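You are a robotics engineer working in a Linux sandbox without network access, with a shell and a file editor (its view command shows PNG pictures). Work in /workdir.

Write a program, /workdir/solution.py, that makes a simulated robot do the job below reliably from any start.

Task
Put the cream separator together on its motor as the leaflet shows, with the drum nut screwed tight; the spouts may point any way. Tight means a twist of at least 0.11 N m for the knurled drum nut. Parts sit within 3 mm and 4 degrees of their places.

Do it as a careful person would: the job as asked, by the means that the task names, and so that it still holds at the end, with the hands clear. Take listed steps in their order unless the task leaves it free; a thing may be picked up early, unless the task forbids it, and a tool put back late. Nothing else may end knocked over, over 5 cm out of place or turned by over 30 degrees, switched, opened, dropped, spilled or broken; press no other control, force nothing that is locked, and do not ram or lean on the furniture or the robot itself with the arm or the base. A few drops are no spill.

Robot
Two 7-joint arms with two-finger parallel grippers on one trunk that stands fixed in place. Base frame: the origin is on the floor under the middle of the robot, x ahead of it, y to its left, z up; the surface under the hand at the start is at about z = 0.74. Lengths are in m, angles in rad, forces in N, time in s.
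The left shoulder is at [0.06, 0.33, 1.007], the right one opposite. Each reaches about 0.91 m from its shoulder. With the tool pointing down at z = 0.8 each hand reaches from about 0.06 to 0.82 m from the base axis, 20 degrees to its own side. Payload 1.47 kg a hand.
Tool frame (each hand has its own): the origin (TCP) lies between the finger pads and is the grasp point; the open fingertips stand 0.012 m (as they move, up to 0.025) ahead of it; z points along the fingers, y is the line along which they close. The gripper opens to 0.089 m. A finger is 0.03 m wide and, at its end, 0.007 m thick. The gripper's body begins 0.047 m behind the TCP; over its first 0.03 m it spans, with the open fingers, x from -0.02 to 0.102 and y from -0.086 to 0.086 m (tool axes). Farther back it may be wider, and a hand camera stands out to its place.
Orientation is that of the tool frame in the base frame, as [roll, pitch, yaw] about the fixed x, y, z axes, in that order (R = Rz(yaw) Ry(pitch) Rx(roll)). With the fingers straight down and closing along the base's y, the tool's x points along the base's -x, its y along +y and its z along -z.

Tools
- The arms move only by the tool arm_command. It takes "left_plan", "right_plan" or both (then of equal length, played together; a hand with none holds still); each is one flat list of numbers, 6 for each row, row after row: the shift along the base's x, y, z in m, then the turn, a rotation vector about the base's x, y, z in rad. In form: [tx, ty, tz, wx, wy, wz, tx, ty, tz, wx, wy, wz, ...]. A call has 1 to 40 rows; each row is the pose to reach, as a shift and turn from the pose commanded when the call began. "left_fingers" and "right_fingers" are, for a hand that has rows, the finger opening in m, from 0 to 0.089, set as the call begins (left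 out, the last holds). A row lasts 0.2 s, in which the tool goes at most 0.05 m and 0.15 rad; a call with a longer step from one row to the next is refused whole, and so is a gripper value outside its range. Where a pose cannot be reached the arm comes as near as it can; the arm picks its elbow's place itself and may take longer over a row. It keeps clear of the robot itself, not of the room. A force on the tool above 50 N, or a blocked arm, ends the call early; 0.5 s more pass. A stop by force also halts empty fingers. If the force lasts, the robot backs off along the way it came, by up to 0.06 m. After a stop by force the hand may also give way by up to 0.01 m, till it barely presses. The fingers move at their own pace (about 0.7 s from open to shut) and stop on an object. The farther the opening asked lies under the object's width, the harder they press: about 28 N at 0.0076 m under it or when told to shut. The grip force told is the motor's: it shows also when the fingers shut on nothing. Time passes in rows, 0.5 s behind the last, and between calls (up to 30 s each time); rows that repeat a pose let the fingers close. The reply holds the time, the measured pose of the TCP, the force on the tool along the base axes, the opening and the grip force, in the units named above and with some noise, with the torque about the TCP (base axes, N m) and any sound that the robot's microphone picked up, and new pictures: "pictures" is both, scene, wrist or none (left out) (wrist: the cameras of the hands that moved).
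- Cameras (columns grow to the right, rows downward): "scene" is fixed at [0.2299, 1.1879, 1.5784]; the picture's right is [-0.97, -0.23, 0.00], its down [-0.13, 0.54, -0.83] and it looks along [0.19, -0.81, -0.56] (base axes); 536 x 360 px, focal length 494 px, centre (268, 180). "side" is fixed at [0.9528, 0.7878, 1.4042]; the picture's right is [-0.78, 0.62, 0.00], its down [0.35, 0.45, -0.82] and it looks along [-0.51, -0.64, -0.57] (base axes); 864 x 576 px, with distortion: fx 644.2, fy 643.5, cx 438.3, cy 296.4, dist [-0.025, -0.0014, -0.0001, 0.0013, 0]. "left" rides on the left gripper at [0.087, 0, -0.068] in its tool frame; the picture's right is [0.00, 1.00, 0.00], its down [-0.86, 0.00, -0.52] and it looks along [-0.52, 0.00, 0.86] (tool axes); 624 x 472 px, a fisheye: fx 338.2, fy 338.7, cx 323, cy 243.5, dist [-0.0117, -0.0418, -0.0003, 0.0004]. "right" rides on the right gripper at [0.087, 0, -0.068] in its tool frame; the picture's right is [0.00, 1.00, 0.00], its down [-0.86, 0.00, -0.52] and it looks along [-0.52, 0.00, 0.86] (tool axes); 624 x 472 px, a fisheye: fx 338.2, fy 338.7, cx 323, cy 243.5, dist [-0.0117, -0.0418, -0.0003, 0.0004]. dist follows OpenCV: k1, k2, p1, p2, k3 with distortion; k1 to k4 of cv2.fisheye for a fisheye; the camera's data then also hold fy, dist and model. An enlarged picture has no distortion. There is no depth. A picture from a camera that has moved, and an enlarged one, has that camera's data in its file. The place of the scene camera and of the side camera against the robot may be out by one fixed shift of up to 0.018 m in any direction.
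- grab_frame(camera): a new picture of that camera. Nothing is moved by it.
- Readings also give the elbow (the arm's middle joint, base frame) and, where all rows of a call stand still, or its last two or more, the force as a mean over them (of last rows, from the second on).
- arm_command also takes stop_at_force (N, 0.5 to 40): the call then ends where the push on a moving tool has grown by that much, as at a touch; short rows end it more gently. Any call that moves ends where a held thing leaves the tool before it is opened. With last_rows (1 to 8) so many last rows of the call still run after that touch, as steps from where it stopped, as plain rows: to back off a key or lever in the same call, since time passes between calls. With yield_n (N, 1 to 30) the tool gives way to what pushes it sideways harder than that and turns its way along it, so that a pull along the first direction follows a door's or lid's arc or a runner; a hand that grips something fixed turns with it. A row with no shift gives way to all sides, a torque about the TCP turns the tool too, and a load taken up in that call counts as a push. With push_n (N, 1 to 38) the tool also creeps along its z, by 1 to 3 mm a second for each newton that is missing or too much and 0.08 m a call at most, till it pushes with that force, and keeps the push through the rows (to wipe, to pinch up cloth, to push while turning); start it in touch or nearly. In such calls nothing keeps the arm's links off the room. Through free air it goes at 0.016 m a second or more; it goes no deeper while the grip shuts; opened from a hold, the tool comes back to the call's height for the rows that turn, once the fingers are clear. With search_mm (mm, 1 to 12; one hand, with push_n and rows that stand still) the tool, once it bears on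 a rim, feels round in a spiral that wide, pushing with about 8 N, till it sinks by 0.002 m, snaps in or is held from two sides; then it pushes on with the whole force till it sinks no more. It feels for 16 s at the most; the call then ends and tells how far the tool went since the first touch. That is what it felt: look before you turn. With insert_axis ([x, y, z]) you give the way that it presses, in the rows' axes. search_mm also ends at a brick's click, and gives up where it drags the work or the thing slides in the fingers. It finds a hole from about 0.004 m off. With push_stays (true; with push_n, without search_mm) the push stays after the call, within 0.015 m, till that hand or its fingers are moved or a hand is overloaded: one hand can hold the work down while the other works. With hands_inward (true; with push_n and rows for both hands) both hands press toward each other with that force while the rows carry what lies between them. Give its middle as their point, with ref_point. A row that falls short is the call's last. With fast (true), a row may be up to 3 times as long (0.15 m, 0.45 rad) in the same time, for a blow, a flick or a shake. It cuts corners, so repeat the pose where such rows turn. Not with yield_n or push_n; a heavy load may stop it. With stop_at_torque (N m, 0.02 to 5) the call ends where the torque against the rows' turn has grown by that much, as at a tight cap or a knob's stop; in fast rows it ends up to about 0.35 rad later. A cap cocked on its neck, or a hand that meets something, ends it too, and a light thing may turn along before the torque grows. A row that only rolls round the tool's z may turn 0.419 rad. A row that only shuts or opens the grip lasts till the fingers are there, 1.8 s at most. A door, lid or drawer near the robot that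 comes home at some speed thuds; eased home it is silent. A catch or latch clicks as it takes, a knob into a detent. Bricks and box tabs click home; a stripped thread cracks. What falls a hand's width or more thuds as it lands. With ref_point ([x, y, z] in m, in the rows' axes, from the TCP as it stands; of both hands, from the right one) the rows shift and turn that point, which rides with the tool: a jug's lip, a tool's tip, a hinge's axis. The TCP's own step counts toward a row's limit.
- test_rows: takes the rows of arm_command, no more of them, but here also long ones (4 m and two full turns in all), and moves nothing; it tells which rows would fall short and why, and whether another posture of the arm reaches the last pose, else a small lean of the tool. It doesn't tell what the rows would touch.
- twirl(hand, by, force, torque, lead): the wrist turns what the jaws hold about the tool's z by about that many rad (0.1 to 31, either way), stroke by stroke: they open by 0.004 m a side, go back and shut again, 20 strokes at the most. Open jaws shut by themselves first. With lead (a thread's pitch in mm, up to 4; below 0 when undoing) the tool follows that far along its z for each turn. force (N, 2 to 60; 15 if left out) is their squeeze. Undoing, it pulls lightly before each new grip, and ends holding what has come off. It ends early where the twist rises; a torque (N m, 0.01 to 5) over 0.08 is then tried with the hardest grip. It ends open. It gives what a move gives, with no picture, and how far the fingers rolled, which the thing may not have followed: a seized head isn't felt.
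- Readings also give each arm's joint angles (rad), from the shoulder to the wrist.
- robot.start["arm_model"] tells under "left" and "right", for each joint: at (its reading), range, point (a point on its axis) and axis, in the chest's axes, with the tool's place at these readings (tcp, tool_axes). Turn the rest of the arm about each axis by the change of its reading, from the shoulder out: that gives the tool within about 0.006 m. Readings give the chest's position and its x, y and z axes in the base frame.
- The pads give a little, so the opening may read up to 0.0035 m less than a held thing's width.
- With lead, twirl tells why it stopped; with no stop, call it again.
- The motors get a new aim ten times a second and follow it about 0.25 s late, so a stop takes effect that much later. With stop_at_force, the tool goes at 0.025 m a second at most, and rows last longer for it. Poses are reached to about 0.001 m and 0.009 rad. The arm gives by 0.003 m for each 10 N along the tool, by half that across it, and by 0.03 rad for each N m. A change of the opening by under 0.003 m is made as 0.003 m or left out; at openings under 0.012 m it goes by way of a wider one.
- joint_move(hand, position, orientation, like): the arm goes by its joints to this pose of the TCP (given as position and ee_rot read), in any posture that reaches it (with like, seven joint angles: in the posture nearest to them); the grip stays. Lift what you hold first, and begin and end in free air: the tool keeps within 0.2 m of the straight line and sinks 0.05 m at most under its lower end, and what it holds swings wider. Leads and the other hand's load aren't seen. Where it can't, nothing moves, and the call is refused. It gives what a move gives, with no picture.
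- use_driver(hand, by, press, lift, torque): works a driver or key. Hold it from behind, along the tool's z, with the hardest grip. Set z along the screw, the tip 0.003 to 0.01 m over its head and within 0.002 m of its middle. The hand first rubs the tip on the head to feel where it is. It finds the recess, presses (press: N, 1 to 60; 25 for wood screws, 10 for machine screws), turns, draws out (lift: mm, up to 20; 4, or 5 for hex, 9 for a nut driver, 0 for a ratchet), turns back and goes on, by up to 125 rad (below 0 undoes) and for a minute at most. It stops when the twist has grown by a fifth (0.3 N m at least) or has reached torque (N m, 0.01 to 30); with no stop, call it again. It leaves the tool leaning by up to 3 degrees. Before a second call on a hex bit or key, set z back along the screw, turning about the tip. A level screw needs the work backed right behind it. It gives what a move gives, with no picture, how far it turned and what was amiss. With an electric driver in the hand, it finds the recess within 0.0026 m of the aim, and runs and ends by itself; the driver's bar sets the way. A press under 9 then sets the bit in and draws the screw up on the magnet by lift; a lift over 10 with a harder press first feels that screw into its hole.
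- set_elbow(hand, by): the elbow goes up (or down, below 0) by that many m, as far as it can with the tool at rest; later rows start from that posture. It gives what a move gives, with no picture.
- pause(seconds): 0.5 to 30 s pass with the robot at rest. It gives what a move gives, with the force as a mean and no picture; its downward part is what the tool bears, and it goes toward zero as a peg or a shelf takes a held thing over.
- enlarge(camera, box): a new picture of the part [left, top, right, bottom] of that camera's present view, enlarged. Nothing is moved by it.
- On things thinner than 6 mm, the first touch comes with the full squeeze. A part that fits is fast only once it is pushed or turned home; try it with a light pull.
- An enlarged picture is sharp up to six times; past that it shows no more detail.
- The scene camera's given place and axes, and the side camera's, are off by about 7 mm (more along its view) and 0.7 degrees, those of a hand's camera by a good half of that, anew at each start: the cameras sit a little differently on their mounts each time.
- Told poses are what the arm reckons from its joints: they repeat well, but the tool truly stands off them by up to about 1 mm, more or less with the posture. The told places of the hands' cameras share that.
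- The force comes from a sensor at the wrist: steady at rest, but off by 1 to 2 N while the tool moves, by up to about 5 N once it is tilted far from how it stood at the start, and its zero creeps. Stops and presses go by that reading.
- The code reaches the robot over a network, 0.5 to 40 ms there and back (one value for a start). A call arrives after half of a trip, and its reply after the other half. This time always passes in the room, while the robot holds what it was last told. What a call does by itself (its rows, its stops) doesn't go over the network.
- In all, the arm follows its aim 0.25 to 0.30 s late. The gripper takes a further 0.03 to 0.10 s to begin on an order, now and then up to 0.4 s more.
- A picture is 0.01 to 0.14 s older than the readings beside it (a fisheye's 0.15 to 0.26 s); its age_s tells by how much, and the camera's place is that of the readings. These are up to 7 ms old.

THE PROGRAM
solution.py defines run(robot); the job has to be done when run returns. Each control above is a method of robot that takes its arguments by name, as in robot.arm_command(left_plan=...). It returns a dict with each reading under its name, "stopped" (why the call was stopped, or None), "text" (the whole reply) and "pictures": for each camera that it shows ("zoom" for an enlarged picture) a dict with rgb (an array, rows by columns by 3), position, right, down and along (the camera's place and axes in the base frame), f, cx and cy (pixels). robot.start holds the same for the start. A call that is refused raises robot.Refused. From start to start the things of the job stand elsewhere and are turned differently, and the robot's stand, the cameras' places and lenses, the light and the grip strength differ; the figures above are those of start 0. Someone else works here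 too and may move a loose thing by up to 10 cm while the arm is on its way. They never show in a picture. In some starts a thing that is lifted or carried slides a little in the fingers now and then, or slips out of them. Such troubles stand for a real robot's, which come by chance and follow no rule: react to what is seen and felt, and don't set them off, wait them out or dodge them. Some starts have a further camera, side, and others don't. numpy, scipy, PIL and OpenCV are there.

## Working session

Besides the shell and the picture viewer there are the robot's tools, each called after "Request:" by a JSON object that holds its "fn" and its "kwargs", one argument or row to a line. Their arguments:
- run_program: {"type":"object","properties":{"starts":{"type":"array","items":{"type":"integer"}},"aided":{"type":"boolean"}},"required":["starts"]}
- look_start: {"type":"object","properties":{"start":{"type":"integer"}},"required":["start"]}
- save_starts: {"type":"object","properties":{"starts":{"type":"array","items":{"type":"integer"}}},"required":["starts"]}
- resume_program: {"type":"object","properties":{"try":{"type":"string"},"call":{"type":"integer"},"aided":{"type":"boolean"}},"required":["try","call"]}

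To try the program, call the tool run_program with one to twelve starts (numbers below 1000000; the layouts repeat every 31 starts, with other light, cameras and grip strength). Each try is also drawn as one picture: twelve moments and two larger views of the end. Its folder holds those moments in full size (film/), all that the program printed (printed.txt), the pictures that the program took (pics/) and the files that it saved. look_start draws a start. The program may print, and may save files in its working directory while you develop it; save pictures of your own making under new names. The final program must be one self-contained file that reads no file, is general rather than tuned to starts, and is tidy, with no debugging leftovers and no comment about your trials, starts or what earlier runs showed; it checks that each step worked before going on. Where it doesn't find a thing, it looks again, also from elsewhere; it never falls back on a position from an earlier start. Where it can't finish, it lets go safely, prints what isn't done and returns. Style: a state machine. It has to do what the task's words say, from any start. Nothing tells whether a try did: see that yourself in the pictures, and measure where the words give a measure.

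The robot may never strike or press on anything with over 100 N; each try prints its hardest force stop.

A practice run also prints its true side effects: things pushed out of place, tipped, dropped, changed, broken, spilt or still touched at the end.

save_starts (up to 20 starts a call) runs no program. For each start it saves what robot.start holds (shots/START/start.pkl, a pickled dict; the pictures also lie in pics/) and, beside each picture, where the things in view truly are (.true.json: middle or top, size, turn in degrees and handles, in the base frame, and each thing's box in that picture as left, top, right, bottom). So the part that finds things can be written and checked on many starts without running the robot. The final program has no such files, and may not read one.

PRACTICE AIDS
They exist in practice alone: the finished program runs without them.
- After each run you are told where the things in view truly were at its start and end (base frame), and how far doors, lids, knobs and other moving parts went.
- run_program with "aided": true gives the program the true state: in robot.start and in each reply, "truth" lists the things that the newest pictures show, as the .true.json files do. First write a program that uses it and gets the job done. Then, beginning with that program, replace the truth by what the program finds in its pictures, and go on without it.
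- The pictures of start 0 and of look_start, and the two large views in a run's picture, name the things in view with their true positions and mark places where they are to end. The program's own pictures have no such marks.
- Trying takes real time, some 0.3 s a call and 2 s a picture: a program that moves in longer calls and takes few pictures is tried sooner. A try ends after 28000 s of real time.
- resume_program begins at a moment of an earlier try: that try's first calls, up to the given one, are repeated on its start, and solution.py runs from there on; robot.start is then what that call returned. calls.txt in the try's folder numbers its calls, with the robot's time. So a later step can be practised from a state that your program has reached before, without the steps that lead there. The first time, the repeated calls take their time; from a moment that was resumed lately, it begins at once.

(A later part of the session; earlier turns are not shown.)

```bash
cd /workdir && cat dev/p4_job.py
```

```text
# ------------------------------------------------------------------ the job

class Job:
    """The state machine.  Each state is a method that returns the next one.

    find_motor > calibrate > survey, then for each part
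        choose > approach > grip > carry > seat > (tighten | press) > check,
    and at last finish.  A part that is in the way, or that has fallen over,
    goes from grip to set_down instead.  A part that check finds out of place
    goes through regrip, centre or nudge.  Trouble anywhere leads to recover,
    and from there to set_down, revisit, survey and seek, or in the end to give_up."""
    TRIES = 10
    # Places from which to look for the motor (ahead of the hand's parking place, inward from it).
    FIRST_LOOKS = [(0.06, 0.13), (0.14, 0.03)]
    # Places over the table (ahead of the motor, beside it, the hand's lean), round by round.
    LOOKOUTS = [((-0.13, 0.27, 0.2), (-0.03, 0.27, 0.65)),
                ((-0.10, 0.36, 0.35), (0.0, 0.14, 0.5)),
                ((-0.16, 0.12, -0.1), (0.06, 0.30, 0.1))]
    # Poses about the motor (ahead, beside, height, side of the camera, lean).
    SIGHTS = [(0, 0, 0.14, 1.8, 0), (0, 0.04, 0.15, 0, 0), (0, 0, 0.14, -1.8, 0),
              (-0.02, -0.05, 0.26, -0.9, 0.25), (-0.02, 0, 0.25, 0.9, 0.25)]
    # Where a part is aimed at each try to seat it, beside the place that was seen.
    AIMS = np.array([(0, 0, 0), (0, 0, 0), (1.5, 0, 0), (-0.8, 1.3, 0), (-0.8, -1.3, 0)]) * MM

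    def __init__(self, robot):
        self.link = Link(robot)
        self.arms = [Arm(self.link, side) for side in ("left", "right")]
        self.steps = list(STEPS)
        self.bench = self.planner = self.plan = None
        self.part = None            # the part in work, where it was last seen or let go
        self.held = None            # how it sits in the hand
        self.delivered = False      # whether it has been brought over the motor
        self.clues = []             # places near which it may have fallen
        self.sought = None          # the body that seek found last
        self.tight = False          # whether the nut has taken its torque
        self.offset = np.zeros(3)   # of the stack's top from the motor's axis
        self.troubles, self.shifts, self.failed = 0, 0, []

    @property
    def step(self):
        return self.plan.step

    @property
    def arm(self):
        return self.plan.arm

    def run(self):
        state = self.find_motor
        while state:
            try:
                state = state()
            except Trouble as trouble:
                print(f"{state.__name__}: {trouble}")
                self.troubles += 1
                if state in (self.give_up, self.finish):
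                    break
                state = self.recover if self.troubles <= self.TRIES + 2 else self.give_up
        if self.steps:
            print("Not done:", ", ".join(step.shape.name for step in self.steps))

    # ---- moves and looks that the states share

    def again(self, state, why):
        """Counts a step that has to be done once more."""
        if self.troubles >= self.TRIES:
            raise Trouble(why)
        self.troubles += 1
        print(why)
        return state

    def doubt(self, body):
        """Sees to it that only a look from close by takes this body for real again."""
        self.bench.doubted.append(body)
        self.clues.append(body.foot)

    def travel(self, arm, position, axes):
        """Goes to a pose by a clear way, and watches that a held part comes along."""
        load = self.load(arm)
        stops = self.planner.route(arm, position, axes, load)
        if not stops:
            raise Trouble(f"the {arm.side} arm finds no clear way")
        for stop in stops:
            arm.jump(*stop)
            if load is not None:
                self.expect_held()

    def visit(self, arm, position, axes):
        """Goes to a pose for looking, or as near as the arm reaches.  False where there is no way."""
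        stop = self.planner.within_reach(arm, position, axes)
        stops = stop and self.planner.route(arm, *stop[:2])
        for stop in stops or ():
            arm.jump(*stop)
        return bool(stops)

    def load(self, arm):
        """The held part in the tool frame: as a disc, or as small balls while it is not upright."""
        if self.held is None or arm is not self.arm:
            return None
        body = self.held_body()
        bulk = [[*body.foot, 0, body.shape.radius]]
        if body.tilt > 0.25:
            bulk = [[*point, 5 * MM, 0] for point in body.points()[::5]]
        balls = np.array(bulk + [[*point, 0.011, 0] for point in pipe_points(body)])
        balls[:, :3] = (balls[:, :3] - arm.position) @ arm.axes
        return balls

    def park(self, arm):
        if np.linalg.norm(arm.position - arm.parking[0]) > 0.01:
            self.travel(arm, *arm.parking)

    def hold(self, body):
        """Notes how the body sits in the hand."""
        arm = self.arm
        pipe = None if body.pipe is None else heading(body.pipe) @ arm.axes
        self.held = (body.foot - arm.position) @ arm.axes, body.axis @ arm.axes, pipe

    def held_body(self):
        foot, axis, pipe = self.held
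        axes = self.arm.axes
        if pipe is not None:
            pipe = np.arctan2(*(axes @ pipe)[1::-1])
        return Body(self.step.shape, self.arm.position + axes @ foot, axes @ axis, pipe=pipe)

    def holding(self):
        return self.held is not None and abs(self.arm.opening - self.step.width) < 3.5 * MM

    def expect_held(self):
        if not self.holding():
            raise Trouble(f"the {self.step.shape.name} has left the fingers")
        self.part = self.held_body()

    def measure_held(self):
        """Looks how the part sits in the fingers now.  False where the picture does not tell."""
        self.expect_held()
        arm, body = self.arm, self.held_body()
        view = arm.zoom(body.rings(), 6 * MM)
        x, y, z = arm.axes.T
        zero, pivot = np.zeros(3), arm.position + z * (fingertip(arm.opening) - 4 * MM)
        fits = [fit(view, body, np.array([[*x * slide, *zero], [*z * slide, *zero], [*zero, *y * swing],
                                          [*y * MM, *zero], [*zero, *x * 0.03]]), pivot)
                for slide, swing in ((2 * MM, 0.03), (9 * MM, 0.25))]
        body = likelier(*fits)
        if body.score > SURE:
            self.hold(body)
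        return body.score > SURE

    def upright_pose(self, foot, phi=None):
        """The tool's pose at which the held part stands upright with its foot there."""
        axes = righting(self.held_body().axis) @ self.arm.axes
        if phi is not None:
            axes = turn((phi - camera_side(axes)) * UP) @ axes
        return foot - axes @ self.held[0], axes

    def close_on(self, body, position, axes):
        """Lowers the open fingers round the body, and shuts them if it is still there."""
        arm, name = self.arm, body.shape.name
        if arm.slide(position, axes, step=0.005, stop_at_force=4) and arm.position[2] > position[2] + 1.5 * MM:
            raise Trouble(f"the fingers met something on the way down to the {name}")
        seen = locate(arm.zoom(body.rings(), 6 * MM), body, 3 * MM, self.bench.others(body), lean=0.01)
        if seen.score < SURE:
            raise Trouble(f"the {name} is no longer between the fingers")
        arm.fingers(0)
        self.hold(body)
        if not self.holding():
            raise Trouble(f"the fingers missed the {name}")

    def let_go(self, lift):
        """Opens the fingers and raises them by `lift`, and at least over the part's top."""
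        arm, step = self.arm, self.step
        self.part, self.held = self.held_body(), None
        arm.fingers(step.width + (7.3 * MM if step.aside else 13 * MM))
        arm.slide(arm.position + max(lift, step.shape.height - step.tips + 0.015) * UP)

    def on_axis(self, height):
        """The point of the stack's axis at this height, as the working arm reckons it."""
        return self.arm.motor + self.offset + height * UP

    def come_over(self):
        """Takes a hand straight over the part on the stack, and the other out of the way."""
        bench, step, part = self.bench, self.step, self.part
        self.plan = plan = self.planner.upright(step, part)
        position, axes = step.grip(Body(step.shape, self.on_axis(0)), plan.place, 0, plan.side)
        position[2] = max(bench.top, part.at(step.shape.height)[2]) + 0.05
        bench.loose.append(part)
        try:
            self.park(self.planner.other(plan.arm))
            self.travel(plan.arm, position, axes)
        finally:
            bench.loose.remove(part)

    def take_from_stack(self):
        arm, plan = self.arm, self.plan
        position, axes = self.step.grip(self.part, plan.place, plan.lean, plan.side)
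        arm.fingers(self.step.gap)
        arm.slide(np.r_[position[:2], arm.position[2]], axes)
        self.close_on(self.part, position, axes)

    def inspect(self, height):
        """The part as it is seen on the stack, at that height or else somewhat higher and askew."""
        step = self.step
        hiders = [body for body in self.bench.stack if body.at(body.shape.height)[2] > TABLE + step.seat + 8 * MM]
        body = Body(step.shape, self.on_axis(height), pipe=self.part.pipe)
        view = self.arm.zoom(body.rings(), 6 * MM)
        fits = [locate(view, body.moved(higher * UP), reach, hiders, rise=higher + 2 * MM, lean=lean)
                for reach, higher, lean in ((2.5 * MM, 0, 0.03), (5 * MM, 5 * MM, 0.15))]
        for seen in fits:
            if seen.score < CLEAR or seen.foot[2] < TABLE + step.home - 3 * MM:
                seen.score = 0
        return likelier(*fits)

    # ---- states: getting to know the table

    def find_motor(self):
        """Looks for the motor, from more places while it is not made out.  The hands first come down to
        where the forearms pass under the shelf, and the elbows come in from the wall."""
        views = [arm.look() for arm in self.arms]
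        for arm in self.arms:
            arm.slide(np.r_[arm.position[:2], arm.parking[0][2]])
        for arm in self.arms:
            arm.go(arm.position, attitude(0))
        motor = find(views, MOTOR)
        for (ahead, inward), (arm, side) in itertools.product(self.FIRST_LOOKS, zip(self.arms, (1, -1))):
            if motor is None:
                arm.go(arm.parking[0] + [ahead, -side * inward, 0.04], attitude(0, 0.5))
                views.append(arm.look())
                motor = find(views, MOTOR)
        if motor is None:
            print("The motor was not found.")
            return None
        self.bench = Bench(motor)
        self.planner = Planner(self.arms, self.bench)
        return self.calibrate

    def calibrate(self):
        """Each hand looks at the motor from several sides."""
        bench = self.bench
        for arm in self.arms:
            self.park(arm)
        for arm in [arm for arm in self.arms if arm.motor is None]:
            views, bearing = [], arm.chain.bearing(bench.motor.foot)
            for *place, phi, lean in self.SIGHTS:
                if self.visit(arm, bench.motor.foot + turn(bearing * UP) @ place, attitude(bearing + phi, lean)):
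                    views.append(arm.zoom(bench.motor.rings()[24 * 6:], 14 * MM))
            self.park(arm)
            result = calibrate(views, bench.motor)
            if result is None:
                if self.planner.other(arm).motor is None:
                    self.bench = None
                raise Trouble(f"the {arm.side} camera does not make out the motor")
            arm.mount, arm.motor = result
        bench.place_motor(sum(arm.motor for arm in self.arms) / 2)
        return self.survey

    def survey(self):
        """Both hands look over the table, from more places while a part is missing."""
        bench, views = self.bench, []
        shapes = [step.shape for step in self.steps]
        for lookouts in self.LOOKOUTS:
            for arm, side in zip(self.arms, (1, -1)):
                other = self.planner.other(arm)
                if abs(other.position[1] - bench.motor.foot[1]) < 0.2:
                    self.park(other)
                for ahead, beside, lean in lookouts:
                    place = bench.motor.foot + [ahead, side * beside, 0.29]
                    place[0] = max(place[0], arm.chain.shoulder[0] + 0.28 + 0.2 * lean)
                    if self.visit(arm, place, attitude(0, lean)):
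                        views.append(arm.look())
            if not views:
                raise Trouble("neither hand gets to look over the table")
            bench.survey(views, shapes + [BLOCK], SURE if lookouts is self.LOOKOUTS[-1] else CLEAR)
            found = [body.shape for body in bench.loose if body.shape is not BLOCK]
            if self.clues and found.count(shapes[0]) < shapes.count(shapes[0]):
                return self.seek
            if len(found) == len(shapes):
                break
        return self.choose

    def seek(self):
        """Looks from close by, and from three sides, for a part that may have fallen in any way."""
        bench, place, views = self.bench, self.clues[-1], []
        self.clues = [clue for clue in self.clues if apart(clue, place) > 0.05]
        arm = min(self.arms, key=lambda arm: apart(arm.chain.shoulder, place))
        self.park(self.planner.other(arm))
        arm.fingers(0.089)
        height = max(TABLE + 0.17, (bench.top + 0.09) * (apart(place, bench.motor.foot) < 0.2))
        for phi in arm.chain.bearing(place) + np.array([1.9, 0, -1.9]):
            if self.visit(arm, np.r_[place[:2], height] + 0.02 * heading(phi), attitude(phi)):
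                views.append(arm.look())
        self.sought = bench.seek(views, self.steps[0].shape, place) if views else None
        if self.sought is None:
            return self.seek if self.clues else self.survey
        bench.loose.append(self.sought)
        return self.choose

    # ---- states: one part after the other

    def choose(self):
        """Plans the leaflet's next step or, where that cannot be done yet, what prepares it."""
        bench, planner, step = self.bench, self.planner, self.steps[0]
        bodies = sorted((body for body in bench.loose if body.shape is step.shape),
                        key=lambda body: (not body.fallen, apart(body.foot, bench.motor.foot)))
        if not bodies:
            self.clues = [body.foot for body in bench.doubted] + ([self.part.foot] if self.part else [])
            bench.doubted = []
            raise Trouble(f"the {step.shape.name} was not found")
        body, failed = bodies[0], self.failed
        if step.shape is NUT and self.part and body.axis @ self.part.axis < 0:
            body.overturn()     # its two ends look alike, so it is taken to lie as it was left
        cramped = planner.cramped(self.steps) if step.shape is SKIM and self.troubles < 3 else []
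        plan = next(filter(None, (planner.shifting(other, failed) for other in cramped)), None) \
            or planner.plan(step, body, failed) or planner.shifting(body, failed)
        if plan is None and body is not self.sought:
            bench.loose.remove(body)
            self.doubt(body)
            return self.again(self.seek, f"the {step.shape.name} seems to be shut in")
        plan = plan or planner.making_room(body, failed) \
            or Planner(self.arms, bench, least_room=-4 * MM).shifting(body, failed)
        if plan is None:
            raise Trouble(f"there is no way to take the {step.shape.name}")
        self.plan = plan
        if plan.shift:
            return self.again(self.approach, f"the {plan.body.shape.name} has to be stood elsewhere first")
        return self.approach

    def approach(self):
        """Takes the hand over the part and makes sure of its place."""
        bench, plan, step, arm, body = self.bench, self.plan, self.step, self.arm, self.plan.body
        self.failed.append(plan)
        self.park(self.planner.other(arm))
        position, axes = step.grip(body, plan.pick, plan.lean, plan.side)
        arm.fingers(step.gap)
        self.travel(arm, position + step.hover(body), axes)
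        if not bench.as_known(arm.look(), body):
            raise Trouble("something is no longer where it was seen")
        self.doubt(body)
        found = relocate(arm.zoom(body.rings(), 10 * MM), body, 9 * MM, bench.others(body))
        if found.score < CLEAR:
            raise Trouble(f"the {step.shape.name} is not under the hand")
        if found.tilt < 0.025:
            found = Body(found.shape, found.at(step.tips) - step.tips * UP, pipe=found.pipe)
        bench.loose.remove(body)
        self.part = found
        return self.grip

    def grip(self):
        arm, step, plan, body = self.arm, self.step, self.plan, self.part
        position, axes = step.grip(body, plan.pick, plan.lean, plan.side)
        away = step.hover(body)
        arm.slide(position + away - 0.015 * unit(away), axes)
        self.close_on(body, position, axes)
        self.bench.doubted.pop()
        stopped = arm.slide(position + np.linalg.norm(away) * UP, step=0.02)
        if stopped:
            raise Trouble(stopped)
        self.expect_held()
        return self.set_down if plan.shift else self.carry

    def carry(self):
        above = self.on_axis(self.bench.top + 0.02 + self.step.aside / 6 - TABLE)
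        self.travel(self.arm, *self.upright_pose(above, self.plan.place))
        return self.seat

    def seat(self):
        """Lowers the part onto the stack by touch, and lets go once it is guided."""
        arm, step, name = self.arm, self.step, self.step.shape.name
        self.delivered, self.tight = True, False
        clear = self.bench.top + 0.010 - TABLE
        lowest = {FLOAT: step.meets, NUT: step.seat - 5 * MM}.get(step.shape, step.seat - 2 * MM)
        for aim in self.AIMS:
            if not self.measure_held():
                raise Trouble(f"the {name} is not made out in the fingers")
            arm.slide(*self.upright_pose(self.on_axis(clear) + aim))
            position, axes = self.upright_pose(self.on_axis(step.meets + 4 * MM) + aim)
            if not arm.slide(position, axes, step=0.004, stop_at_force=4):
                arm.slide(position - (step.meets + 4 * MM - lowest) * UP, axes, step=MM, stop_at_force=4)
            body = self.held_body()
            height = body.foot[2] - TABLE
            if step.shape is NUT and height < lowest + 1.5 * MM and self.holding():
                body.overturn()
                self.hold(body)
                raise Trouble("the nut slides past the thread, so it is upside down")
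            if height < step.guided or not self.holding():
                self.let_go(min(clear - step.guided, 0.03) + 0.015)
                return {NUT: self.tighten, PLUG: self.press}.get(step.shape, self.check)
            arm.slide(arm.position + (clear - height) * UP, step=0.01)
        raise Trouble(f"the {name} does not go onto its seat")

    def tighten(self):
        """One hand brakes the drum while the other screws the nut down."""
        self.plan = self.planner.upright(self.step, self.part)
        arm, brake = self.arm, self.planner.other(self.arm)
        self.park(arm)
        brakes = self.planner.brakes(brake)
        if not brakes:
            raise Trouble("there is no room to hold the drum")
        touch, axes, out = brakes[0]
        brake.fingers(0)
        self.travel(brake, touch + 0.06 * out, axes)
        try:
            brake.slide(touch + 0.012 * out)
            idle = brake.force()
            brake.slide(touch - 0.008 * out, step=MM, stop_at_force=3)
            for _ in range(8):
                if (brake.force() - idle) @ out < BRAKE_FORCE:
                    brake.rows([*-1.5 * MM * out, 0, 0, 0])
            self.screw_down()
        finally:
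            brake.slide(touch + 0.06 * out)
        return self.check

    def screw_down(self):
        arm, step = self.arm, self.step
        position, axes = step.grip(Body(NUT, self.on_axis(self.part.foot[2] - TABLE)), self.plan.place, 0)
        arm.fingers(step.gap)
        self.travel(arm, position + 0.05 * UP, axes)
        arm.slide(position, axes, step=0.005, stop_at_force=4)
        for _ in range(6):
            stopped = arm.twirl(12, NUT_TORQUE, NUT_PITCH_MM) or ""
            self.tight = "torque" in stopped
            if self.tight or "nothing" in stopped:
                break
            arm.slide(np.r_[position[:2], arm.position[2]], righting(-arm.axes[:, 2]) @ arm.axes)
        arm.slide(position + 0.045 * UP)

    def press(self):
        """Pushes the plug home with shut fingers, in short steps that draw its head over its foot."""
        self.come_over()
        arm, step = self.arm, self.step
        plug = self.inspect(self.part.foot[2] - TABLE)
        if plug.score < SURE:
            raise Trouble("the plug does not stand in the hopper")
        head = plug.at(PLUG.height) + fingertip(0) * UP
        home = np.r_[plug.at(6 * MM)[:2], TABLE + step.seat + PLUG.height + fingertip(0)] \
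            + SAG * heading(arm.chain.bearing(head))
        arm.fingers(0)
        arm.slide(head + 8 * MM * UP)
        idle = arm.force()
        arm.slide(head - 4 * MM * UP, step=0.0015, stop_at_force=3)
        heights = [np.inf, np.inf]
        for _ in range(22):
            heights.append(arm.position[2])
            short = PLUG_FORCE - (arm.reading("force") - idle)[2]
            if short < 2 or heights[-3] < min(heights[-1] + 0.3 * MM, home[2] + 1.2 * MM):
                break
            arm.rows([*(home - arm.position)[:2], -min(short * 0.25, 2.5) * MM, 0, 0, 0])
        for _ in range(12):
            if (arm.reading("force") - idle)[2] > 4:
                arm.rows([*(home - arm.position)[:2], 3 * MM, 0, 0, 0])
        arm.slide(home + 0.03 * UP)
        arm.fingers(step.gap)
        return self.check

    def check(self):
        """Looks whether the part sits where it belongs, and goes on to the next."""
        step, name = self.step, self.step.shape.name
        body = self.inspect(step.home)
        if body.score < SURE:
            raise Trouble(f"the {name} is not seen on the motor")
        self.part = body
        error = body.foot - self.arm.motor - step.home * UP
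        if abs(error[2]) > 2 * MM or body.tilt > 0.05:
            return self.again({NUT: self.tighten, PLUG: self.press}.get(step.shape, self.regrip),
                              f"the {name} is not down on its seat")
        if step.shape is NUT and not self.tight:
            return self.again(self.tighten, "the nut is not tight yet")
        if np.hypot(*error[:2]) > min(step.play + 0.3 * MM * self.shifts, 2.6 * MM):
            self.shifts += 1
            state = self.nudge if step.shape is FLOAT else self.centre
            return state if self.shifts < 6 else self.again(state, f"the {name} stays off the axis")
        self.bench.stack.append(Body(step.shape, self.bench.motor.foot + step.home * UP, pipe=body.pipe))
        if step.shape in (SKIM, CREAM, CHAMBER, HOPPER):
            self.offset = 0.5 * np.r_[error[:2], 0]
        self.steps.pop(0)
        self.troubles, self.shifts, self.failed, self.clues, self.bench.doubted = 0, 0, [], [], []
        self.part, self.delivered = None, False
        return self.choose if self.steps else self.finish

    def finish(self):
        for arm in self.arms if self.planner else ():
            self.park(arm)
        return None

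    # ---- states: putting things right

    def regrip(self):
        """Takes a part that sits askew in the fingers again, to seat it anew."""
        self.take_from_stack()
        self.arm.slide(self.arm.position + 0.01 * UP, step=0.005)
        return self.seat

    def centre(self):
        """Shifts a part that is down on its seat to the middle of its play."""
        arm = self.arm
        self.take_from_stack()
        arm.slide(arm.position + np.r_[(arm.motor - self.part.foot)[:2], 0], step=MM)
        self.let_go(0.045)
        return self.check

    def nudge(self):
        """Drags the float, which no open finger reaches in its cup, under the shut fingertips."""
        error = np.r_[(self.part.foot - self.arm.motor)[:2], 0]
        self.come_over()
        arm = self.arm
        top = arm.motor + error + (self.step.seat + FLOAT.height + fingertip(0)) * UP
        arm.fingers(0)
        arm.slide(top + 0.015 * UP)
        arm.slide(top - 2 * MM * UP, step=MM, stop_at_force=2)
        arm.rows([0, 0, -0.7 * MM, 0, 0, 0])
        arm.slide(arm.position - error + SAG * heading(arm.chain.bearing(top)), step=MM)
        arm.slide(arm.position + 0.04 * UP)
        arm.fingers(self.step.gap)
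        return self.check

    def set_down(self):
        """Stands the held part on a free spot of the table, or tips it onto its foot there."""
        arm, step = self.arm, self.step
        self.delivered = False
        for _ in range(2):
            self.measure_held()
            position, axes = self.planner.resting(arm, step, self.held_body(), self.load(arm))
            self.travel(arm, position + 0.05 * UP, axes)
        if not arm.slide(position + 0.012 * UP, axes, step=0.005, stop_at_force=4):
            arm.slide(position - MM * UP, axes, step=MM, stop_at_force=2)
        self.let_go(0.09)
        if self.troubles > self.TRIES:
            return self.finish
        if self.part.tilt > 0.06:
            self.clues.append(self.part.foot)
            return self.survey
        self.bench.loose.append(Body(step.shape, [*self.part.foot[:2], TABLE], pipe=self.part.pipe))
        return self.choose

    def recover(self):
        """Frees the hand, and chooses where the job is taken up again."""
        if self.held is not None and not self.holding():
            last, self.part, self.held = self.part.foot, self.held_body(), None
            self.delivered = not self.plan.shift and apart(self.part.foot, self.arm.motor) < 0.06
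            self.clues += list(np.linspace(self.part.foot, last, round(apart(self.part.foot, last) / 0.14) + 1))
        if self.plan:
            arm, lowest = self.arm, self.arm.position[2] - 0.03
            if self.held is None:
                arm.fingers(self.step.gap)
            else:
                lowest = self.held_body().points()[:, 2].min()
            rise = (self.bench.top + 0.02 if self.delivered else TABLE + 0.095) - lowest
            if rise > 0.005:
                arm.slide(arm.position + rise * UP)
        if self.holding():
            return self.set_down
        if self.troubles > self.TRIES:
            return self.finish
        if self.bench is None:
            return self.find_motor
        if any(arm.motor is None for arm in self.arms):
            return self.calibrate
        return self.revisit if self.delivered else self.survey

    def revisit(self):
        """Looks whether a part that was lost from the hand or from sight is on the stack."""
        self.delivered = False
        self.part = Body(self.step.shape, self.on_axis(self.step.meets), pipe=self.part.pipe)
        self.come_over()
        self.delivered = self.inspect(self.step.home).score > SURE
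        self.clues.append(self.part.foot)
        return self.check if self.delivered else self.survey

    def give_up(self):
        """Lowers what is still held until it rests on something, and lets go."""
        if self.holding():
            self.arm.slide(self.arm.position + (TABLE - self.held_body().foot[2]) * UP, step=0.005, stop_at_force=3)
            self.let_go(0.08)
        return self.finish


def run(robot):
    Job(robot).run()
```

```bash
cd /workdir && cat dev/p3_bench.py
```

```text
# ------------------------------------------------------------------ the table

def posts(body):
    """Upright tubes (x, y, inner radius, outer radius, top) that enclose a body and all under it."""
    outer, z = body.shape.marks(6 * MM).T
    inner = 0 * outer
    if body.tilt < 0.06:
        radii = np.arange(0.5 * MM, body.shape.radius, MM)
        roof = np.maximum(body.shape.roof(radii), 0)
        firsts = np.flatnonzero(np.diff(roof // (5 * MM), prepend=-1))
        inner, outer, z = radii[firsts], np.maximum.reduceat(radii, firsts), np.maximum.reduceat(roof, firsts)
    x, y, z = (body.foot + np.outer(z, body.axis)).T
    tubes = [*np.c_[x, y, inner - MM, outer + 1.5 * MM, z + outer * np.sin(body.tilt)]]
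    tubes += [[x, y, 0, 0.011, z + 0.011] for x, y, z in pipe_points(body)]
    if body.shape is MOTOR:
        tubes += [[*(body.foot + far * heading(bearing))[:2], 0, radius, TABLE + top]
                  for bearing in np.radians([0, 60, 180, -60]) for far, radius, top in BRACKET]
    return np.array(tubes)


def pipe_points(body):
    if body.pipe is None:
        return np.zeros((0, 3))
    return body.at(PIPE_HEIGHT) + np.outer(np.linspace(0.065, body.shape.pipe - 0.005, 5), heading(body.pipe))


def postures(shape):
    """The ways in which a fallen body may rest, with its middle at the origin,
    each with whether it rests so on the bare table."""
    most = 1.0 if shape not in GIRTHS else np.pi / 2 if shape in (NUT, FLOAT) else np.pi
    resting = shape.resting_tilts()
    for tilt in sorted({*resting, *np.arange(0.2, most, 0.22)}):
        if tilt < most + 0.01:
            for a in np.linspace(0, 2 * np.pi, int(26 * abs(np.sin(tilt))) + 1, endpoint=False):
                axis = np.sin(tilt) * heading(a) + np.cos(tilt) * UP
                yield Body(shape, -axis * shape.height / 2, axis), tilt in resting


def find(views, shape):
    """A large thing that stands anywhere in front of the robot, or None."""
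    corner, where = np.array([0.25, -0.42]), np.ones((9 * TILE, 14 * TILE), bool)
    scores = sweep(views, Body(shape, TABLE * UP), corner, where, [])
    body = Body(shape, [*corner + CELL * np.array(np.unravel_index(scores.argmax(), scores.shape)), TABLE])
    return body if scores.max() > CLEAR else None


class Bench:
    """What stands on the table, and how far a hand stays clear of it."""
    AREA, TILES = np.array([0.30, 0.69]), (12, 23)
    SLOPE = np.radians(60)                      # of what rises behind the table
    SHELF = np.array([-0.48, -0.395, 0.67])     # from the motor to the room's wall shelf, which hangs beyond that

    def __init__(self, motor):
        self.motor, self.stack, self.loose, self.doubted = motor, [motor], [], []
        self.corner = motor.foot[:2] - self.AREA
        self.xs, self.ys = (c + CELL * np.arange(n * TILE) for c, n in zip(self.corner, self.TILES))
        self.table = np.ones((len(self.xs), len(self.ys)), bool)
        self.back, self.sides = np.full(len(self.ys), np.inf), (-np.inf, np.inf)
        self.enclosures = {}

    @property
    def bodies(self):
        return self.stack + self.loose

    @property
    def top(self):
        return max(body.at(body.shape.height)[2] for body in self.stack)

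    def place_motor(self, foot):
        self.motor = self.stack[0] = Body(MOTOR, foot)

    def others(self, body):
        """The bodies that may hide some of this one."""
        return [other for other in self.bodies
                if other is not body and apart(other.foot, body.foot) < 0.25]

    def map_table(self, views):
        """Finds the bare table, its two ends, and what rises behind it."""
        cells = np.c_[grid(self.xs, self.ys), np.full(self.table.size, TABLE)]
        table, other, covered = np.zeros((3, self.table.size), bool)
        for view in views:
            shown = view.sample(open_pixels(view), cells) > 0
            hidden = shown & (view.sample(view.cover(self.bodies), cells) > 0)
            colour = table_tint(view, self.motor.foot, (0.12, 0.15, 0.18, 0.21))
            alike = np.linalg.norm((view.tints(cells) - colour)[:, :2], axis=1) < 0.2
            table |= shown & ~hidden & alike
            other |= shown & ~hidden & ~alike
            covered |= hidden
        self.table = table.reshape(self.table.shape)
        blocked = ndimage.minimum_filter((~table & (other | ~covered)).reshape(self.table.shape), 19)
        blocked = ndimage.maximum_filter(blocked, 19)
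        x, y = self.xs - self.motor.foot[0], self.ys - self.motor.foot[1]
        shut = blocked[np.abs(x) < 0.15].mean(0) > 0.8
        self.sides = (self.ys[shut & (y < 0)].max(initial=self.ys[0]),
                      self.ys[shut & (y > 0)].min(initial=self.ys[-1]))
        behind = np.logical_and.accumulate(blocked[::-1], 0)[::-1] & (x > 0.15)[:, None]
        self.back = ndimage.minimum_filter1d(np.where(behind, self.xs[:, None], self.xs[-1]).min(0), 31)

    def survey(self, views, shapes, least):
        """Finds the loose things of these shapes that stand upright and score at least so, the large ones first."""
        self.loose = []
        self.map_table(views)
        for shape in sorted(set(shapes), key=lambda s: (s is BLOCK, -s.radius, s.name)):
            amid = ndimage.uniform_filter(self.table * 1.0, int((2 * shape.radius + 0.04) / CELL)) > 0.2
            scores = sweep(views, Body(shape, TABLE * UP), self.corner, amid, self.bodies)
            missing = shapes.count(shape)
            for _ in range(missing + 5):
                i, j = np.unravel_index(scores.argmax(), scores.shape)
                body = self.confirm(views, Body(shape, [self.xs[i], self.ys[j], TABLE]), least)
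                near = shape.radius if body else shape.radius / 2
                scores[np.hypot(*np.ix_(self.xs - self.xs[i], self.ys - self.ys[j])) < near] = 0
                if body:
                    self.loose.append(body)
                    missing -= 1
                if not missing:
                    break
        self.map_table(views)

    def confirm(self, views, body, least):
        """The body as the picture that shows it best places it, or None."""
        others = self.others(body)
        if any(apart(body.foot, other.foot) < 0.8 * (body.shape.radius + other.shape.radius) for other in others) \
                or any(m.shape is body.shape and apart(body.foot, m.foot) < 0.012 for m in self.doubted):
            return None
        view = max(views, key=lambda v: rate(v, body, others)[1] ** 2 / v.pixel(body.foot))
        body = locate(view, body, 6 * MM, others)
        if body.score < least or not has_tint(view, body, others):
            return None
        if body.shape.pipe:
            body.pipe = pipe_bearing(views, body, others)[0]
        return body

    def seek(self, views, shape, around):
        """A body that has fallen near this place and rests there in any way, or None."""
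        found = []
        for body in self.guesses([view.without(self.bodies) for view in views], shape, around):
            others = self.others(body)
            view = max(views, key=lambda v: rate(v, body, others)[1])
            moves = doubts(body, 4 * MM, 4 * MM, 0.15)
            fits = [refine(views, start, moves, body.middle, others, widths=(4, 3, 2, 1.5, 1.2, 1))
                    for start in (body, scan(view, body, moves, body.middle, others))]
            found += [body for body in fits if body.points()[:, 2].min() > TABLE - 4 * MM
                      and has_tint(view, body, others)
                      and not any(o.shape is shape and np.linalg.norm(o.middle - body.middle) < 5 * MM for o in others)]
        body = max(found, key=lambda body: body.score, default=None)
        if body is None or body.score < CLEAR:
            return None
        if shape.pipe:
            body.pipe = pipe_bearing(views, body, self.others(body))[0]
        return body

    def guesses(self, views, shape, around, count=24):
        """The poses that best fit the pictures, of all in which the body touches what is under it."""
        cells = grid(self.xs, self.ys)
        ground = np.full(len(cells), TABLE)
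        for body in self.bodies:
            ground = np.maximum(ground, body.foot[2] + body.shape.roof(np.hypot(*(cells - body.foot[:2]).T)))
            for point in pipe_points(body):
                under = np.hypot(*(cells - point[:2]).T) < 0.009
                ground[under] = np.maximum(ground[under], point[2] + 0.008)
        ground = ground.reshape(self.table.shape)
        slack = max(2.5 * MM, 0.08 * max(shape.radius, shape.height))
        tiles = around[:2] + grid(*[span(0.1, 0.1)] * 2)[:, None] + grid(*[span(0.048, 1.6 * slack)] * 2)
        ranked = []
        for body, rests in postures(shape):
            points = body.points()[::3]
            for places in tiles:
                under = np.round((places[:, None] + points[:, :2] - self.corner) / CELL).astype(int)
                i, j = np.clip(under, 0, np.array(ground.shape) - 1).transpose(2, 0, 1)
                shifts = np.c_[places, (ground[i, j] - points[:, 2]).max(1)]
                shifts = shifts[rests | (ground[i, j].max(1) > TABLE)]
                if len(shifts):
                    scores, shares = np.mean([glance(view, body, shifts, slack) for view in views], 0)
                    scores = scores / np.maximum(shares, 0.6)
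                    ranked.append((scores.max(), body.moved(shifts[scores.argmax()])))
        return [body for _, body in sorted(ranked, key=lambda entry: -entry[0])[:count]]

    def free_spots(self, shape, near):
        """Places of bare table where a body would have room, the best first:
        those that are far from other things and not far from `near`."""
        spots = self.motor.foot + grid(span(0.12, 0.04) - 0.03, span(0.44, 0.04), [0])
        reach = max(shape.radius, shape.pipe)
        bare = ndimage.uniform_filter(self.table * 1.0, int((2 * reach + 0.04) / CELL))
        bare = bare[tuple(np.round((spots[:, :2] - self.corner) / CELL).astype(int).T)] > 0.7
        room = np.min([np.hypot(*(spots - other.middle).T[:2]) - max(other.shape.radius, other.shape.pipe)
                       - 0.03 * (other in self.stack) for other in self.bodies], 0) - reach
        order = np.argsort(0.2 * np.hypot(*(spots - near).T[:2]) - np.minimum(room, 0.12))
        return [spots[k] for k in order if bare[k] and room[k] > 0.01]

    def as_known(self, view, part):
        """Whether the loose things round a part still stand where they were seen."""
        for body in self.others(part):
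            others = self.others(body)
            if body in self.loose and rate(view, body, others)[1] > 0.8 \
                    and relocate(view, body, 6 * MM, others).score < 0.6 * body.score:
                return False
        return True

    def clearance(self, balls, without=()):
        """The least gap between the balls and the things, the table, its ends, what is behind it, and the shelf."""
        for body in self.bodies:
            if body not in self.enclosures:
                self.enclosures[body] = posts(body)
        tubes = np.vstack([[0, 0, 0, 0, -np.inf]] + [self.enclosures[b] for b in self.bodies if b not in without]).T
        x, y, z, radius, disc = balls.T[:, :, None]
        far = np.hypot(x - tubes[0], y - tubes[1])
        aside = np.maximum(tubes[2] - far, far - tubes[3]) - disc
        things = np.hypot(np.maximum(aside, 0), np.maximum(z - tubes[4], 0)) - radius
        ends = np.minimum(y - self.sides[0], self.sides[1] - y) - radius - disc
        behind = (np.interp(y, self.ys, self.back) - x - disc) * np.sin(self.SLOPE) \
            + (z - TABLE) * np.cos(self.SLOPE) - radius
        shelf = np.linalg.norm(np.maximum((balls[:, :3] - self.motor.foot - self.SHELF) * [1, 1, -1], 0), axis=1)
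        return min(things.min(), ends.min(), behind.min(), (shelf - balls[:, 3]).min(),
                   (z - TABLE - radius)[PADS:].min())


# ------------------------------------------------------------------ the leaflet's steps

@dataclass
class Step:
    """How a part is held and where it goes.  Given in mm; heights are those of
    its foot over the table."""
    shape: Shape
    seat: float         # its height when it is home
    meets: float        # its height where it first comes to a close fit
    guided: float       # its height under which it may be let go
    width: float        # its width between the pads
    gap: float          # the fingers' opening on the way down to it
    tips: float         # height of the fingertips over its foot
    rise: float         # how much higher they stay for each unit of the hand's slant
    aside: float = 0    # how far off its axis it is held
    along: float = 8    # how far toward the pads' lower corner a slanting hand holds it
    play: float = 2.2   # how far off the motor's axis it may be left

    def __post_init__(self):
        for field in fields(self)[1:]:
            setattr(self, field.name, getattr(self, field.name) * MM)

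    @property
    def home(self):
        return NUT_HOME if self.shape is NUT else self.seat

    @property
    def sides(self):
        """The sides of its axis on which it may be held."""
        return (1, -1) if self.aside else (0,)

    def grip(self, body, phi, lean, side=0):
        """The tool's place and axes for holding the body."""
        axes = righting(UP, body.axis) @ attitude(phi, lean)
        along = self.along * np.clip(lean / 0.15, -1, 1)
        tips = body.at(self.tips + self.rise * abs(np.tan(lean)))
        return tips + axes @ [along, side * self.aside, -fingertip(self.width)], axes

    def hover(self, body):
        """The way from that grip to where the hand stops to look."""
        return body.axis * (max(TABLE + 0.095, body.rings()[:, 2].max() + 0.025) - body.at(self.tips)[2])

    def lowest_tip(self, axes):
        """The height of the fingertips' lowest corner over the TCP."""
        outer = self.gap / 2 + 0.007
        return (grid([-0.016, 0.016], [-outer, outer], [fingertip(self.width)]) @ axes[2]).min()


class Crosswise(Step):
    """The grip for a part that has fallen over: across its girth, with the fingers
    closing level.  `lean` is the hand's from the vertical, and `side` moves it along the pads."""

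    def __init__(self, shape):
        width = 2 * shape.radius / MM
        super().__init__(shape, 0, 0, 0, width, min(width + 18, 89), GIRTHS[shape], 0)

    @property
    def sides(self):
        return 0, 1, -1

    def grip(self, body, phi, lean, side=0):
        if np.sin(body.tilt) > 0.1:
            phi += wrapped(2 * (np.arctan2(*body.axis[1::-1]) - phi)) / 2
        axes = attitude(phi, lean)
        return body.at(self.tips) + axes @ [side * 9 * MM, 0, 6 * MM - fingertip(self.width)], axes

    def hover(self, body):
        return UP * np.linalg.norm(super().hover(body))


STEPS = [
    Step(BASE, 64.2, 88, 69, 18.2, 42, 48, 0),
    Step(CONE, 74, 126, 80, 25.8, 44, 17.6, 3),
    Step(CONE, 84, 126, 90, 25.8, 44, 17.6, 3),
    Step(CONE, 94, 126, 100, 25.8, 44, 17.6, 3),
    Step(HOOD, 72, 92, 77, 31, 50, 49.4, 3),
    Step(NUT, 139, 140, 140.5, 31, 50, 3, 6),
    Step(SKIM, 86, 92, 89.5, 5.2, 13, 14, 12, aside=56.4, along=0, play=1.3),
    Step(CREAM, 112, 118, 115.5, 5.2, 13, 14, 12, aside=56.4, along=0, play=1.3),
    Step(CHAMBER, 138, 144, 141.5, 72.4, 89, 15, 5, play=1.1),
    Step(FLOAT, 148, 169, 171.5, 57, 75, 5.5, 2, play=0.8),
    Step(HOPPER, 166, 172, 169.5, 21.4, 40, 12.5, 7, play=1.3),
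    Step(PLUG, 176.7, 191, 190, 22, 40, 49, 0, play=1.3),
]
# The parts that the fingers span, and how high over its foot each is widest, in mm.
GIRTHS = {BASE: 4, CONE: 0.5, HOOD: 18, NUT: 6.5, FLOAT: 6.5, PLUG: 54}
NUT_HOME = 129 * MM
NUT_PITCH_MM = 2.0
NUT_TORQUE = 0.22
BRAKE_FORCE = 11
PLUG_FORCE = 40
SAG = 0.6 * MM      # how far fingertips that bear on a part draw it toward the shoulder


# ------------------------------------------------------------------ planning

@dataclass
class Plan:
    """Which arm takes a body, how it leans, and where its camera is at both
    ends.  With `shift`, the body is only put elsewhere on the table."""
    step: Step
    body: Body
    arm: Arm
    lean: float
    side: int
    pick: float
    place: float
    cost: float
    shift: bool = False


def repeats(failed, arm, side, pick):
    """The added cost of a grip that is like those that failed."""
    return 1.5 * sum(p.arm is arm and p.side == side and abs(wrapped(p.pick - pick)) < 0.5 for p in failed)


class Planner:
    """Chooses poses and routes that the arms reach and that touch nothing."""
    LEANS = (0, 0.15, -0.15, 0.3, -0.3, 0.42, -0.42, 0.52, -0.52, 0.62, -0.62, -0.75)

    def __init__(self, arms, bench, least_room=2.5 * MM):
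        self.arms, self.bench, self.least_room = arms, bench, least_room
        self.parked = {arm: arm.chain.balls(arm.chain.solve(*arm.parking), 0.089) for arm in arms}

    def other(self, arm):
        return self.arms[1 - self.arms.index(arm)]

    def strain(self, arm, position, axes, opening, without=()):
        """How awkward a pose is; infinite where it will not do."""
        joints = arm.chain.solve(position, axes)
        if joints is None:
            return np.inf
        balls = arm.chain.balls(joints, opening)
        room = min(self.bench.clearance(balls, without), gap_between(balls, self.parked[self.other(arm)]) - 0.03)
        if room < self.least_room:
            return np.inf
        return 3 * max(0, 1 - room / 0.03) ** 2 + 2 * max(0, 1.1 - joints[3]) + 0.03 * joints[6] ** 2

    def grip_strain(self, arm, step, position, axes, away, without):
        """The strain of a pose at a part, and of the pose that way from it."""
        if position[2] + step.lowest_tip(axes) < TABLE + MM:
            return np.inf
        strain = self.strain(arm, position, axes, step.gap, without)
        return strain if strain == np.inf else strain + self.strain(arm, position + away, axes, step.gap, without)

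    def options(self, arm, step, body, lean, side, away, without):
        """The strain of holding the body, for each side of the camera that will do."""
        out = []
        for phi in arm.chain.bearing(body.foot) + span(2.4, 0.3):
            position, axes = step.grip(body, phi, lean, side)
            if body.pipe is None or side * axes[:, 1] @ heading(body.pipe) < 0.7:
                out.append((self.grip_strain(arm, step, position, axes, away, without), phi))
        return [option for option in out if option[0] < np.inf]

    def pipe_strain(self, body, turned):
        """How much a spout's pipe, once on the motor, would be in the way."""
        if body.pipe is None:
            return 0
        pipe = body.pipe + turned
        end = self.bench.motor.foot + body.shape.pipe * heading(pipe)
        near = min([apart(end, b.foot) - b.shape.radius for b in self.bench.loose
                    if b is not body and b.shape is not BLOCK], default=1)
        crossed = any(b.pipe is not None and abs(wrapped(b.pipe - pipe)) < 0.5 for b in self.bench.stack)
        return 3 * max(0, 1 - near / 0.11) + 2 * crossed

    def plan(self, step, body, failed, shift=False):
        """The easiest way to take the body to its seat, or only to pick it up, that is unlike those that failed."""
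        bench, best, least = self.bench, None, np.inf
        seated = Body(step.shape, bench.motor.foot + UP * step.guided)
        lift = (bench.top + 0.02 - seated.foot[2]) * UP
        for lean in self.LEANS if body.tilt < 0.8 else ():
            effort = 2 * abs(lean) + 4 * lean ** 2
            for arm, side in itertools.product(self.arms, step.sides):
                far = 0.5 * apart(arm.chain.shoulder, body.foot)
                if effort + far >= least or far > 0.45:
                    continue
                picks = places = self.options(arm, step, body, lean, side, step.hover(body), [body])
                if picks and not shift:
                    places = self.options(arm, step, seated, lean, side, lift, bench.stack + [body])
                for (first, pick), (second, place) in itertools.product(picks, places):
                    cost = effort + far + first + second + repeats(failed, arm, side, pick) \
                        + 0.05 * abs(place - pick) + self.pipe_strain(body, place - pick)
                    if cost < least:
                        best, least = Plan(step, body, arm, lean, side, pick, place, cost, shift), cost
        return best

    def turning(self, body, failed):
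        """The way to pick up a fallen body that lets the hand turn it most nearly upright, or None."""
        step, plans = Crosswise(body.shape), []
        phis = np.arctan2(*body.axis[1::-1]) + np.linspace(0, 2 * np.pi, 2 if np.sin(body.tilt) > 0.1 else 12, False)
        for phi, lean, side in itertools.product(phis, span(1.2, 0.1), step.sides):
            position, axes = step.grip(body, phi, lean, side)
            own = (body.points() - position) @ axes
            if gap_between(np.c_[own, np.zeros((len(own), 2))], hand_balls(step.gap)[FINGERS:]) < 2 * MM:
                continue
            tilt, drop = next(self.standings(step, own, body.axis @ axes), (np.inf, 0))[:2]
            for arm in self.arms if tilt < body.tilt - 0.3 else ():
                cost = 10 * tilt + 100 * drop + abs(side) + repeats(failed, arm, side, phi) \
                    + 0.5 * self.grip_strain(arm, step, position, axes, step.hover(body), [body])
                plans.append(Plan(step, body, arm, lean, side, phi, phi, cost, shift=True))
        return min((plan for plan in plans if plan.cost < np.inf), key=lambda plan: plan.cost, default=None)

    def standings(self, step, own, axis):
        """How a hand can stand a part on the table, from the most upright way on: the part's tilt, how
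        far it is left to drop, the hand's lean and the TCP's height.  `own` and `axis` are in the tool frame."""
        slant, balls = np.arctan2(axis[0], -axis[2]), hand_balls(step.gap)[PADS:]
        for tilt in [*np.arange(0, min(abs(slant), 1.6) + 0.01, 0.05), np.pi]:
            lean = slant - np.sign(slant) * tilt
            axes = attitude(0, lean)
            touching = -(own @ axes[2]).min()
            needed = -min(step.lowest_tip(axes) - 2 * MM, (balls[:, :3] @ axes[2] - balls[:, 3]).min() - 4 * MM)
            if abs(lean) < 1.25 and needed < touching + 0.01:
                yield tilt, max(needed - touching, 0), lean, max(needed, touching)

    def resting(self, arm, step, body, load):
        """The pose in which the arm stands the body that it holds on a free spot of the table."""
        own, axis = (body.points() - arm.position) @ arm.axes, body.axis @ arm.axes
        spots = self.bench.free_spots(body.shape, (arm.parking[0] + [0.15, 0, 0] + body.foot) / 2)[:12]
        for (tilt, _, lean, height), spot in itertools.product(self.standings(step, own, axis), spots):
            poses = []
            for phi in arm.chain.bearing(spot) + span(3.0, 0.3):
                axes = attitude(phi, lean)
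                axes = axes if tilt else righting(axes @ axis) @ axes
                position = spot + height * UP - (axes @ own.mean(0)) * [1, 1, 0]
                strain = self.grip_strain(arm, step, position, axes, 0.06 * UP, ())
                poses.append((strain + 0.2 * abs(wrapped(phi - camera_side(arm.axes))), position, axes))
            for strain, position, axes in sorted(poses, key=lambda pose: pose[0])[:3]:
                if strain < np.inf and self.route(arm, position + 0.05 * UP, axes, load):
                    return position, axes
        raise Trouble(f"there is no room to put the {body.shape.name} down")

    def shifting(self, body, failed):
        """A plan that stands the body on a free spot of the table, or None."""
        plan = self.plan(next(step for step in STEPS if step.shape is body.shape), body, failed, shift=True)
        return plan or (self.turning(body, failed) if body.fallen and body.shape in GIRTHS else None)

    def making_room(self, body, failed):
        """A plan that shifts a part which is in the way of this one, or None."""
        bench = copy.copy(self.bench)
        near = [other for other in bench.others(body) if other in bench.loose and other.shape is not BLOCK]
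        near.sort(key=lambda other: apart(other.foot, body.foot) - other.shape.radius)
        for gone in [*([other] for other in near), near]:
            bench.loose = [other for other in self.bench.loose if other not in gone]
            if Planner(self.arms, bench).shifting(body, []):
                plan = next(filter(None, (self.shifting(other, failed) for other in gone)), None)
                if plan:
                    return plan
        return None

    def cramped(self, steps):
        """The parts for which the stack, as it grows by these steps, would leave the hand little room."""
        bench, found = copy.copy(self.bench), []
        ahead = Planner(self.arms, bench, least_room=9 * MM)
        for step in steps:
            found += [body for body in bench.loose if body.shape is step.shape
                      and apart(body.foot, bench.motor.foot) < 0.2 and not ahead.plan(step, body, [])]
            bench.loose = [body for body in bench.loose if body.shape is not step.shape]
            bench.stack = bench.stack + [Body(step.shape, bench.motor.foot + step.home * UP)]
        return found

    def upright(self, step, body):
        """A plan for a hand that comes straight down on a body on the stack."""
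        plans = [Plan(step, body, arm, 0, side, phi, phi, strain + apart(arm.chain.shoulder, body.foot))
                 for arm, side in itertools.product(self.arms, step.sides)
                 for strain, phi in self.options(arm, step, body, 0, side, 0.05 * UP, self.bench.stack)]
        if not plans:
            raise Trouble("neither hand can come straight down on the motor")
        return min(plans, key=lambda plan: plan.cost)

    def brakes(self, arm):
        """Poses in which the arm's shut fingers bear on the hood's shoulder from the
        side, under the sweep of the other hand; each with the way out from there."""
        options = []
        for bearing in arm.chain.bearing(arm.motor) + span(1.2, 0.2):
            for roll in (np.pi / 2, -np.pi / 2):
                axes = attitude(bearing, np.pi / 2 - 0.35) @ turn(roll * UP)
                out = unit(UP - heading(bearing))
                touch = arm.motor - 0.028 * heading(bearing) + 0.109 * UP
                position = touch + 6.5 * MM * attitude(bearing, np.pi / 2 - 0.35)[:, 0] - fingertip(0) * axes[:, 2]
                strain = sum(self.strain(arm, position + back * out, axes, 0, self.bench.stack) for back in (0, 0.06))
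                if strain < np.inf:
                    options.append((strain + 0.3 * abs(bearing - arm.chain.bearing(arm.motor)), position, axes, out))
        return [option[1:] for option in sorted(options, key=lambda option: option[0])]

    def within_reach(self, arm, position, axes):
        """The nearest place toward the arm's shoulder that it reaches, with its joint angles."""
        inward = -heading(arm.chain.bearing(position))
        for back in np.arange(10) * 0.02:
            joints = arm.chain.solve(position + back * inward, axes)
            if joints is not None and joints[3] > 0.9:
                return position + back * inward, axes, joints
        return None

    def climb(self, arm, position, axes, level, back):
        """The poses by which a hand rises to a level, having first drawn back from the stack."""
        outward = (position - self.bench.motor.foot) * [1, 1, 0]
        places = []
        if back and 0.06 < np.linalg.norm(outward) < 0.25 and position[2] < self.bench.top + 0.03:
            position = position + back * unit(outward)
            places.append(position)
        if level > position[2] + 0.01:
            places.append(np.r_[position[:2], level])
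        return [stop for stop in (self.within_reach(arm, place, axes) for place in places) if stop]

    def route(self, arm, position, axes, load=None):
        """The lowest chain of poses that leads to this one with room to spare, or None."""
        goal = position, axes, arm.chain.solve(position, axes)
        if goal[2] is None or self.bench.clearance(arm.chain.balls(goal[2], arm.opening, load)) < 0:
            return None
        best, least = None, np.inf
        for back, level in itertools.product((0, 0.04, 0.08), 0.85 + 0.035 * np.arange(10)):
            stops = self.climb(arm, arm.position, arm.axes, level, back) \
                + self.climb(arm, position, axes, level, back)[::-1] + [goal]
            lack, room = self.lack_of_room(arm, [arm.joints] + [stop[2] for stop in stops], load)
            if lack <= 0:
                return stops
            if room > 2 * MM and lack < least:
                best, least = stops, lack
        return best

    def lack_of_room(self, arm, postures, load):
        """How far a path by the joints falls short of its margin, and its least clearance."""
        other = self.other(arm)
        beside = other.chain.balls(other.joints, other.opening)
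        path = np.vstack([np.linspace(a, b, int(np.abs(b - a).max() / 0.07) + 4)
                          for a, b in zip(postures, postures[1:])])
        rooms, places = [], []
        for joints in path:
            balls = arm.chain.balls(joints, arm.opening, load)
            rooms.append(min(self.bench.clearance(balls), gap_between(balls, beside)))
            places.append(balls[0, :3])
        rooms, places = np.array(rooms), np.array(places)
        margin = np.minimum(*(rooms[end] + 0.1 * np.linalg.norm(places - places[end], axis=1) for end in (0, -1)))
        lack = np.minimum(margin, 0.025) - 4 * MM - rooms
        return lack.max(), rooms[lack > 0].min(initial=np.inf)
```

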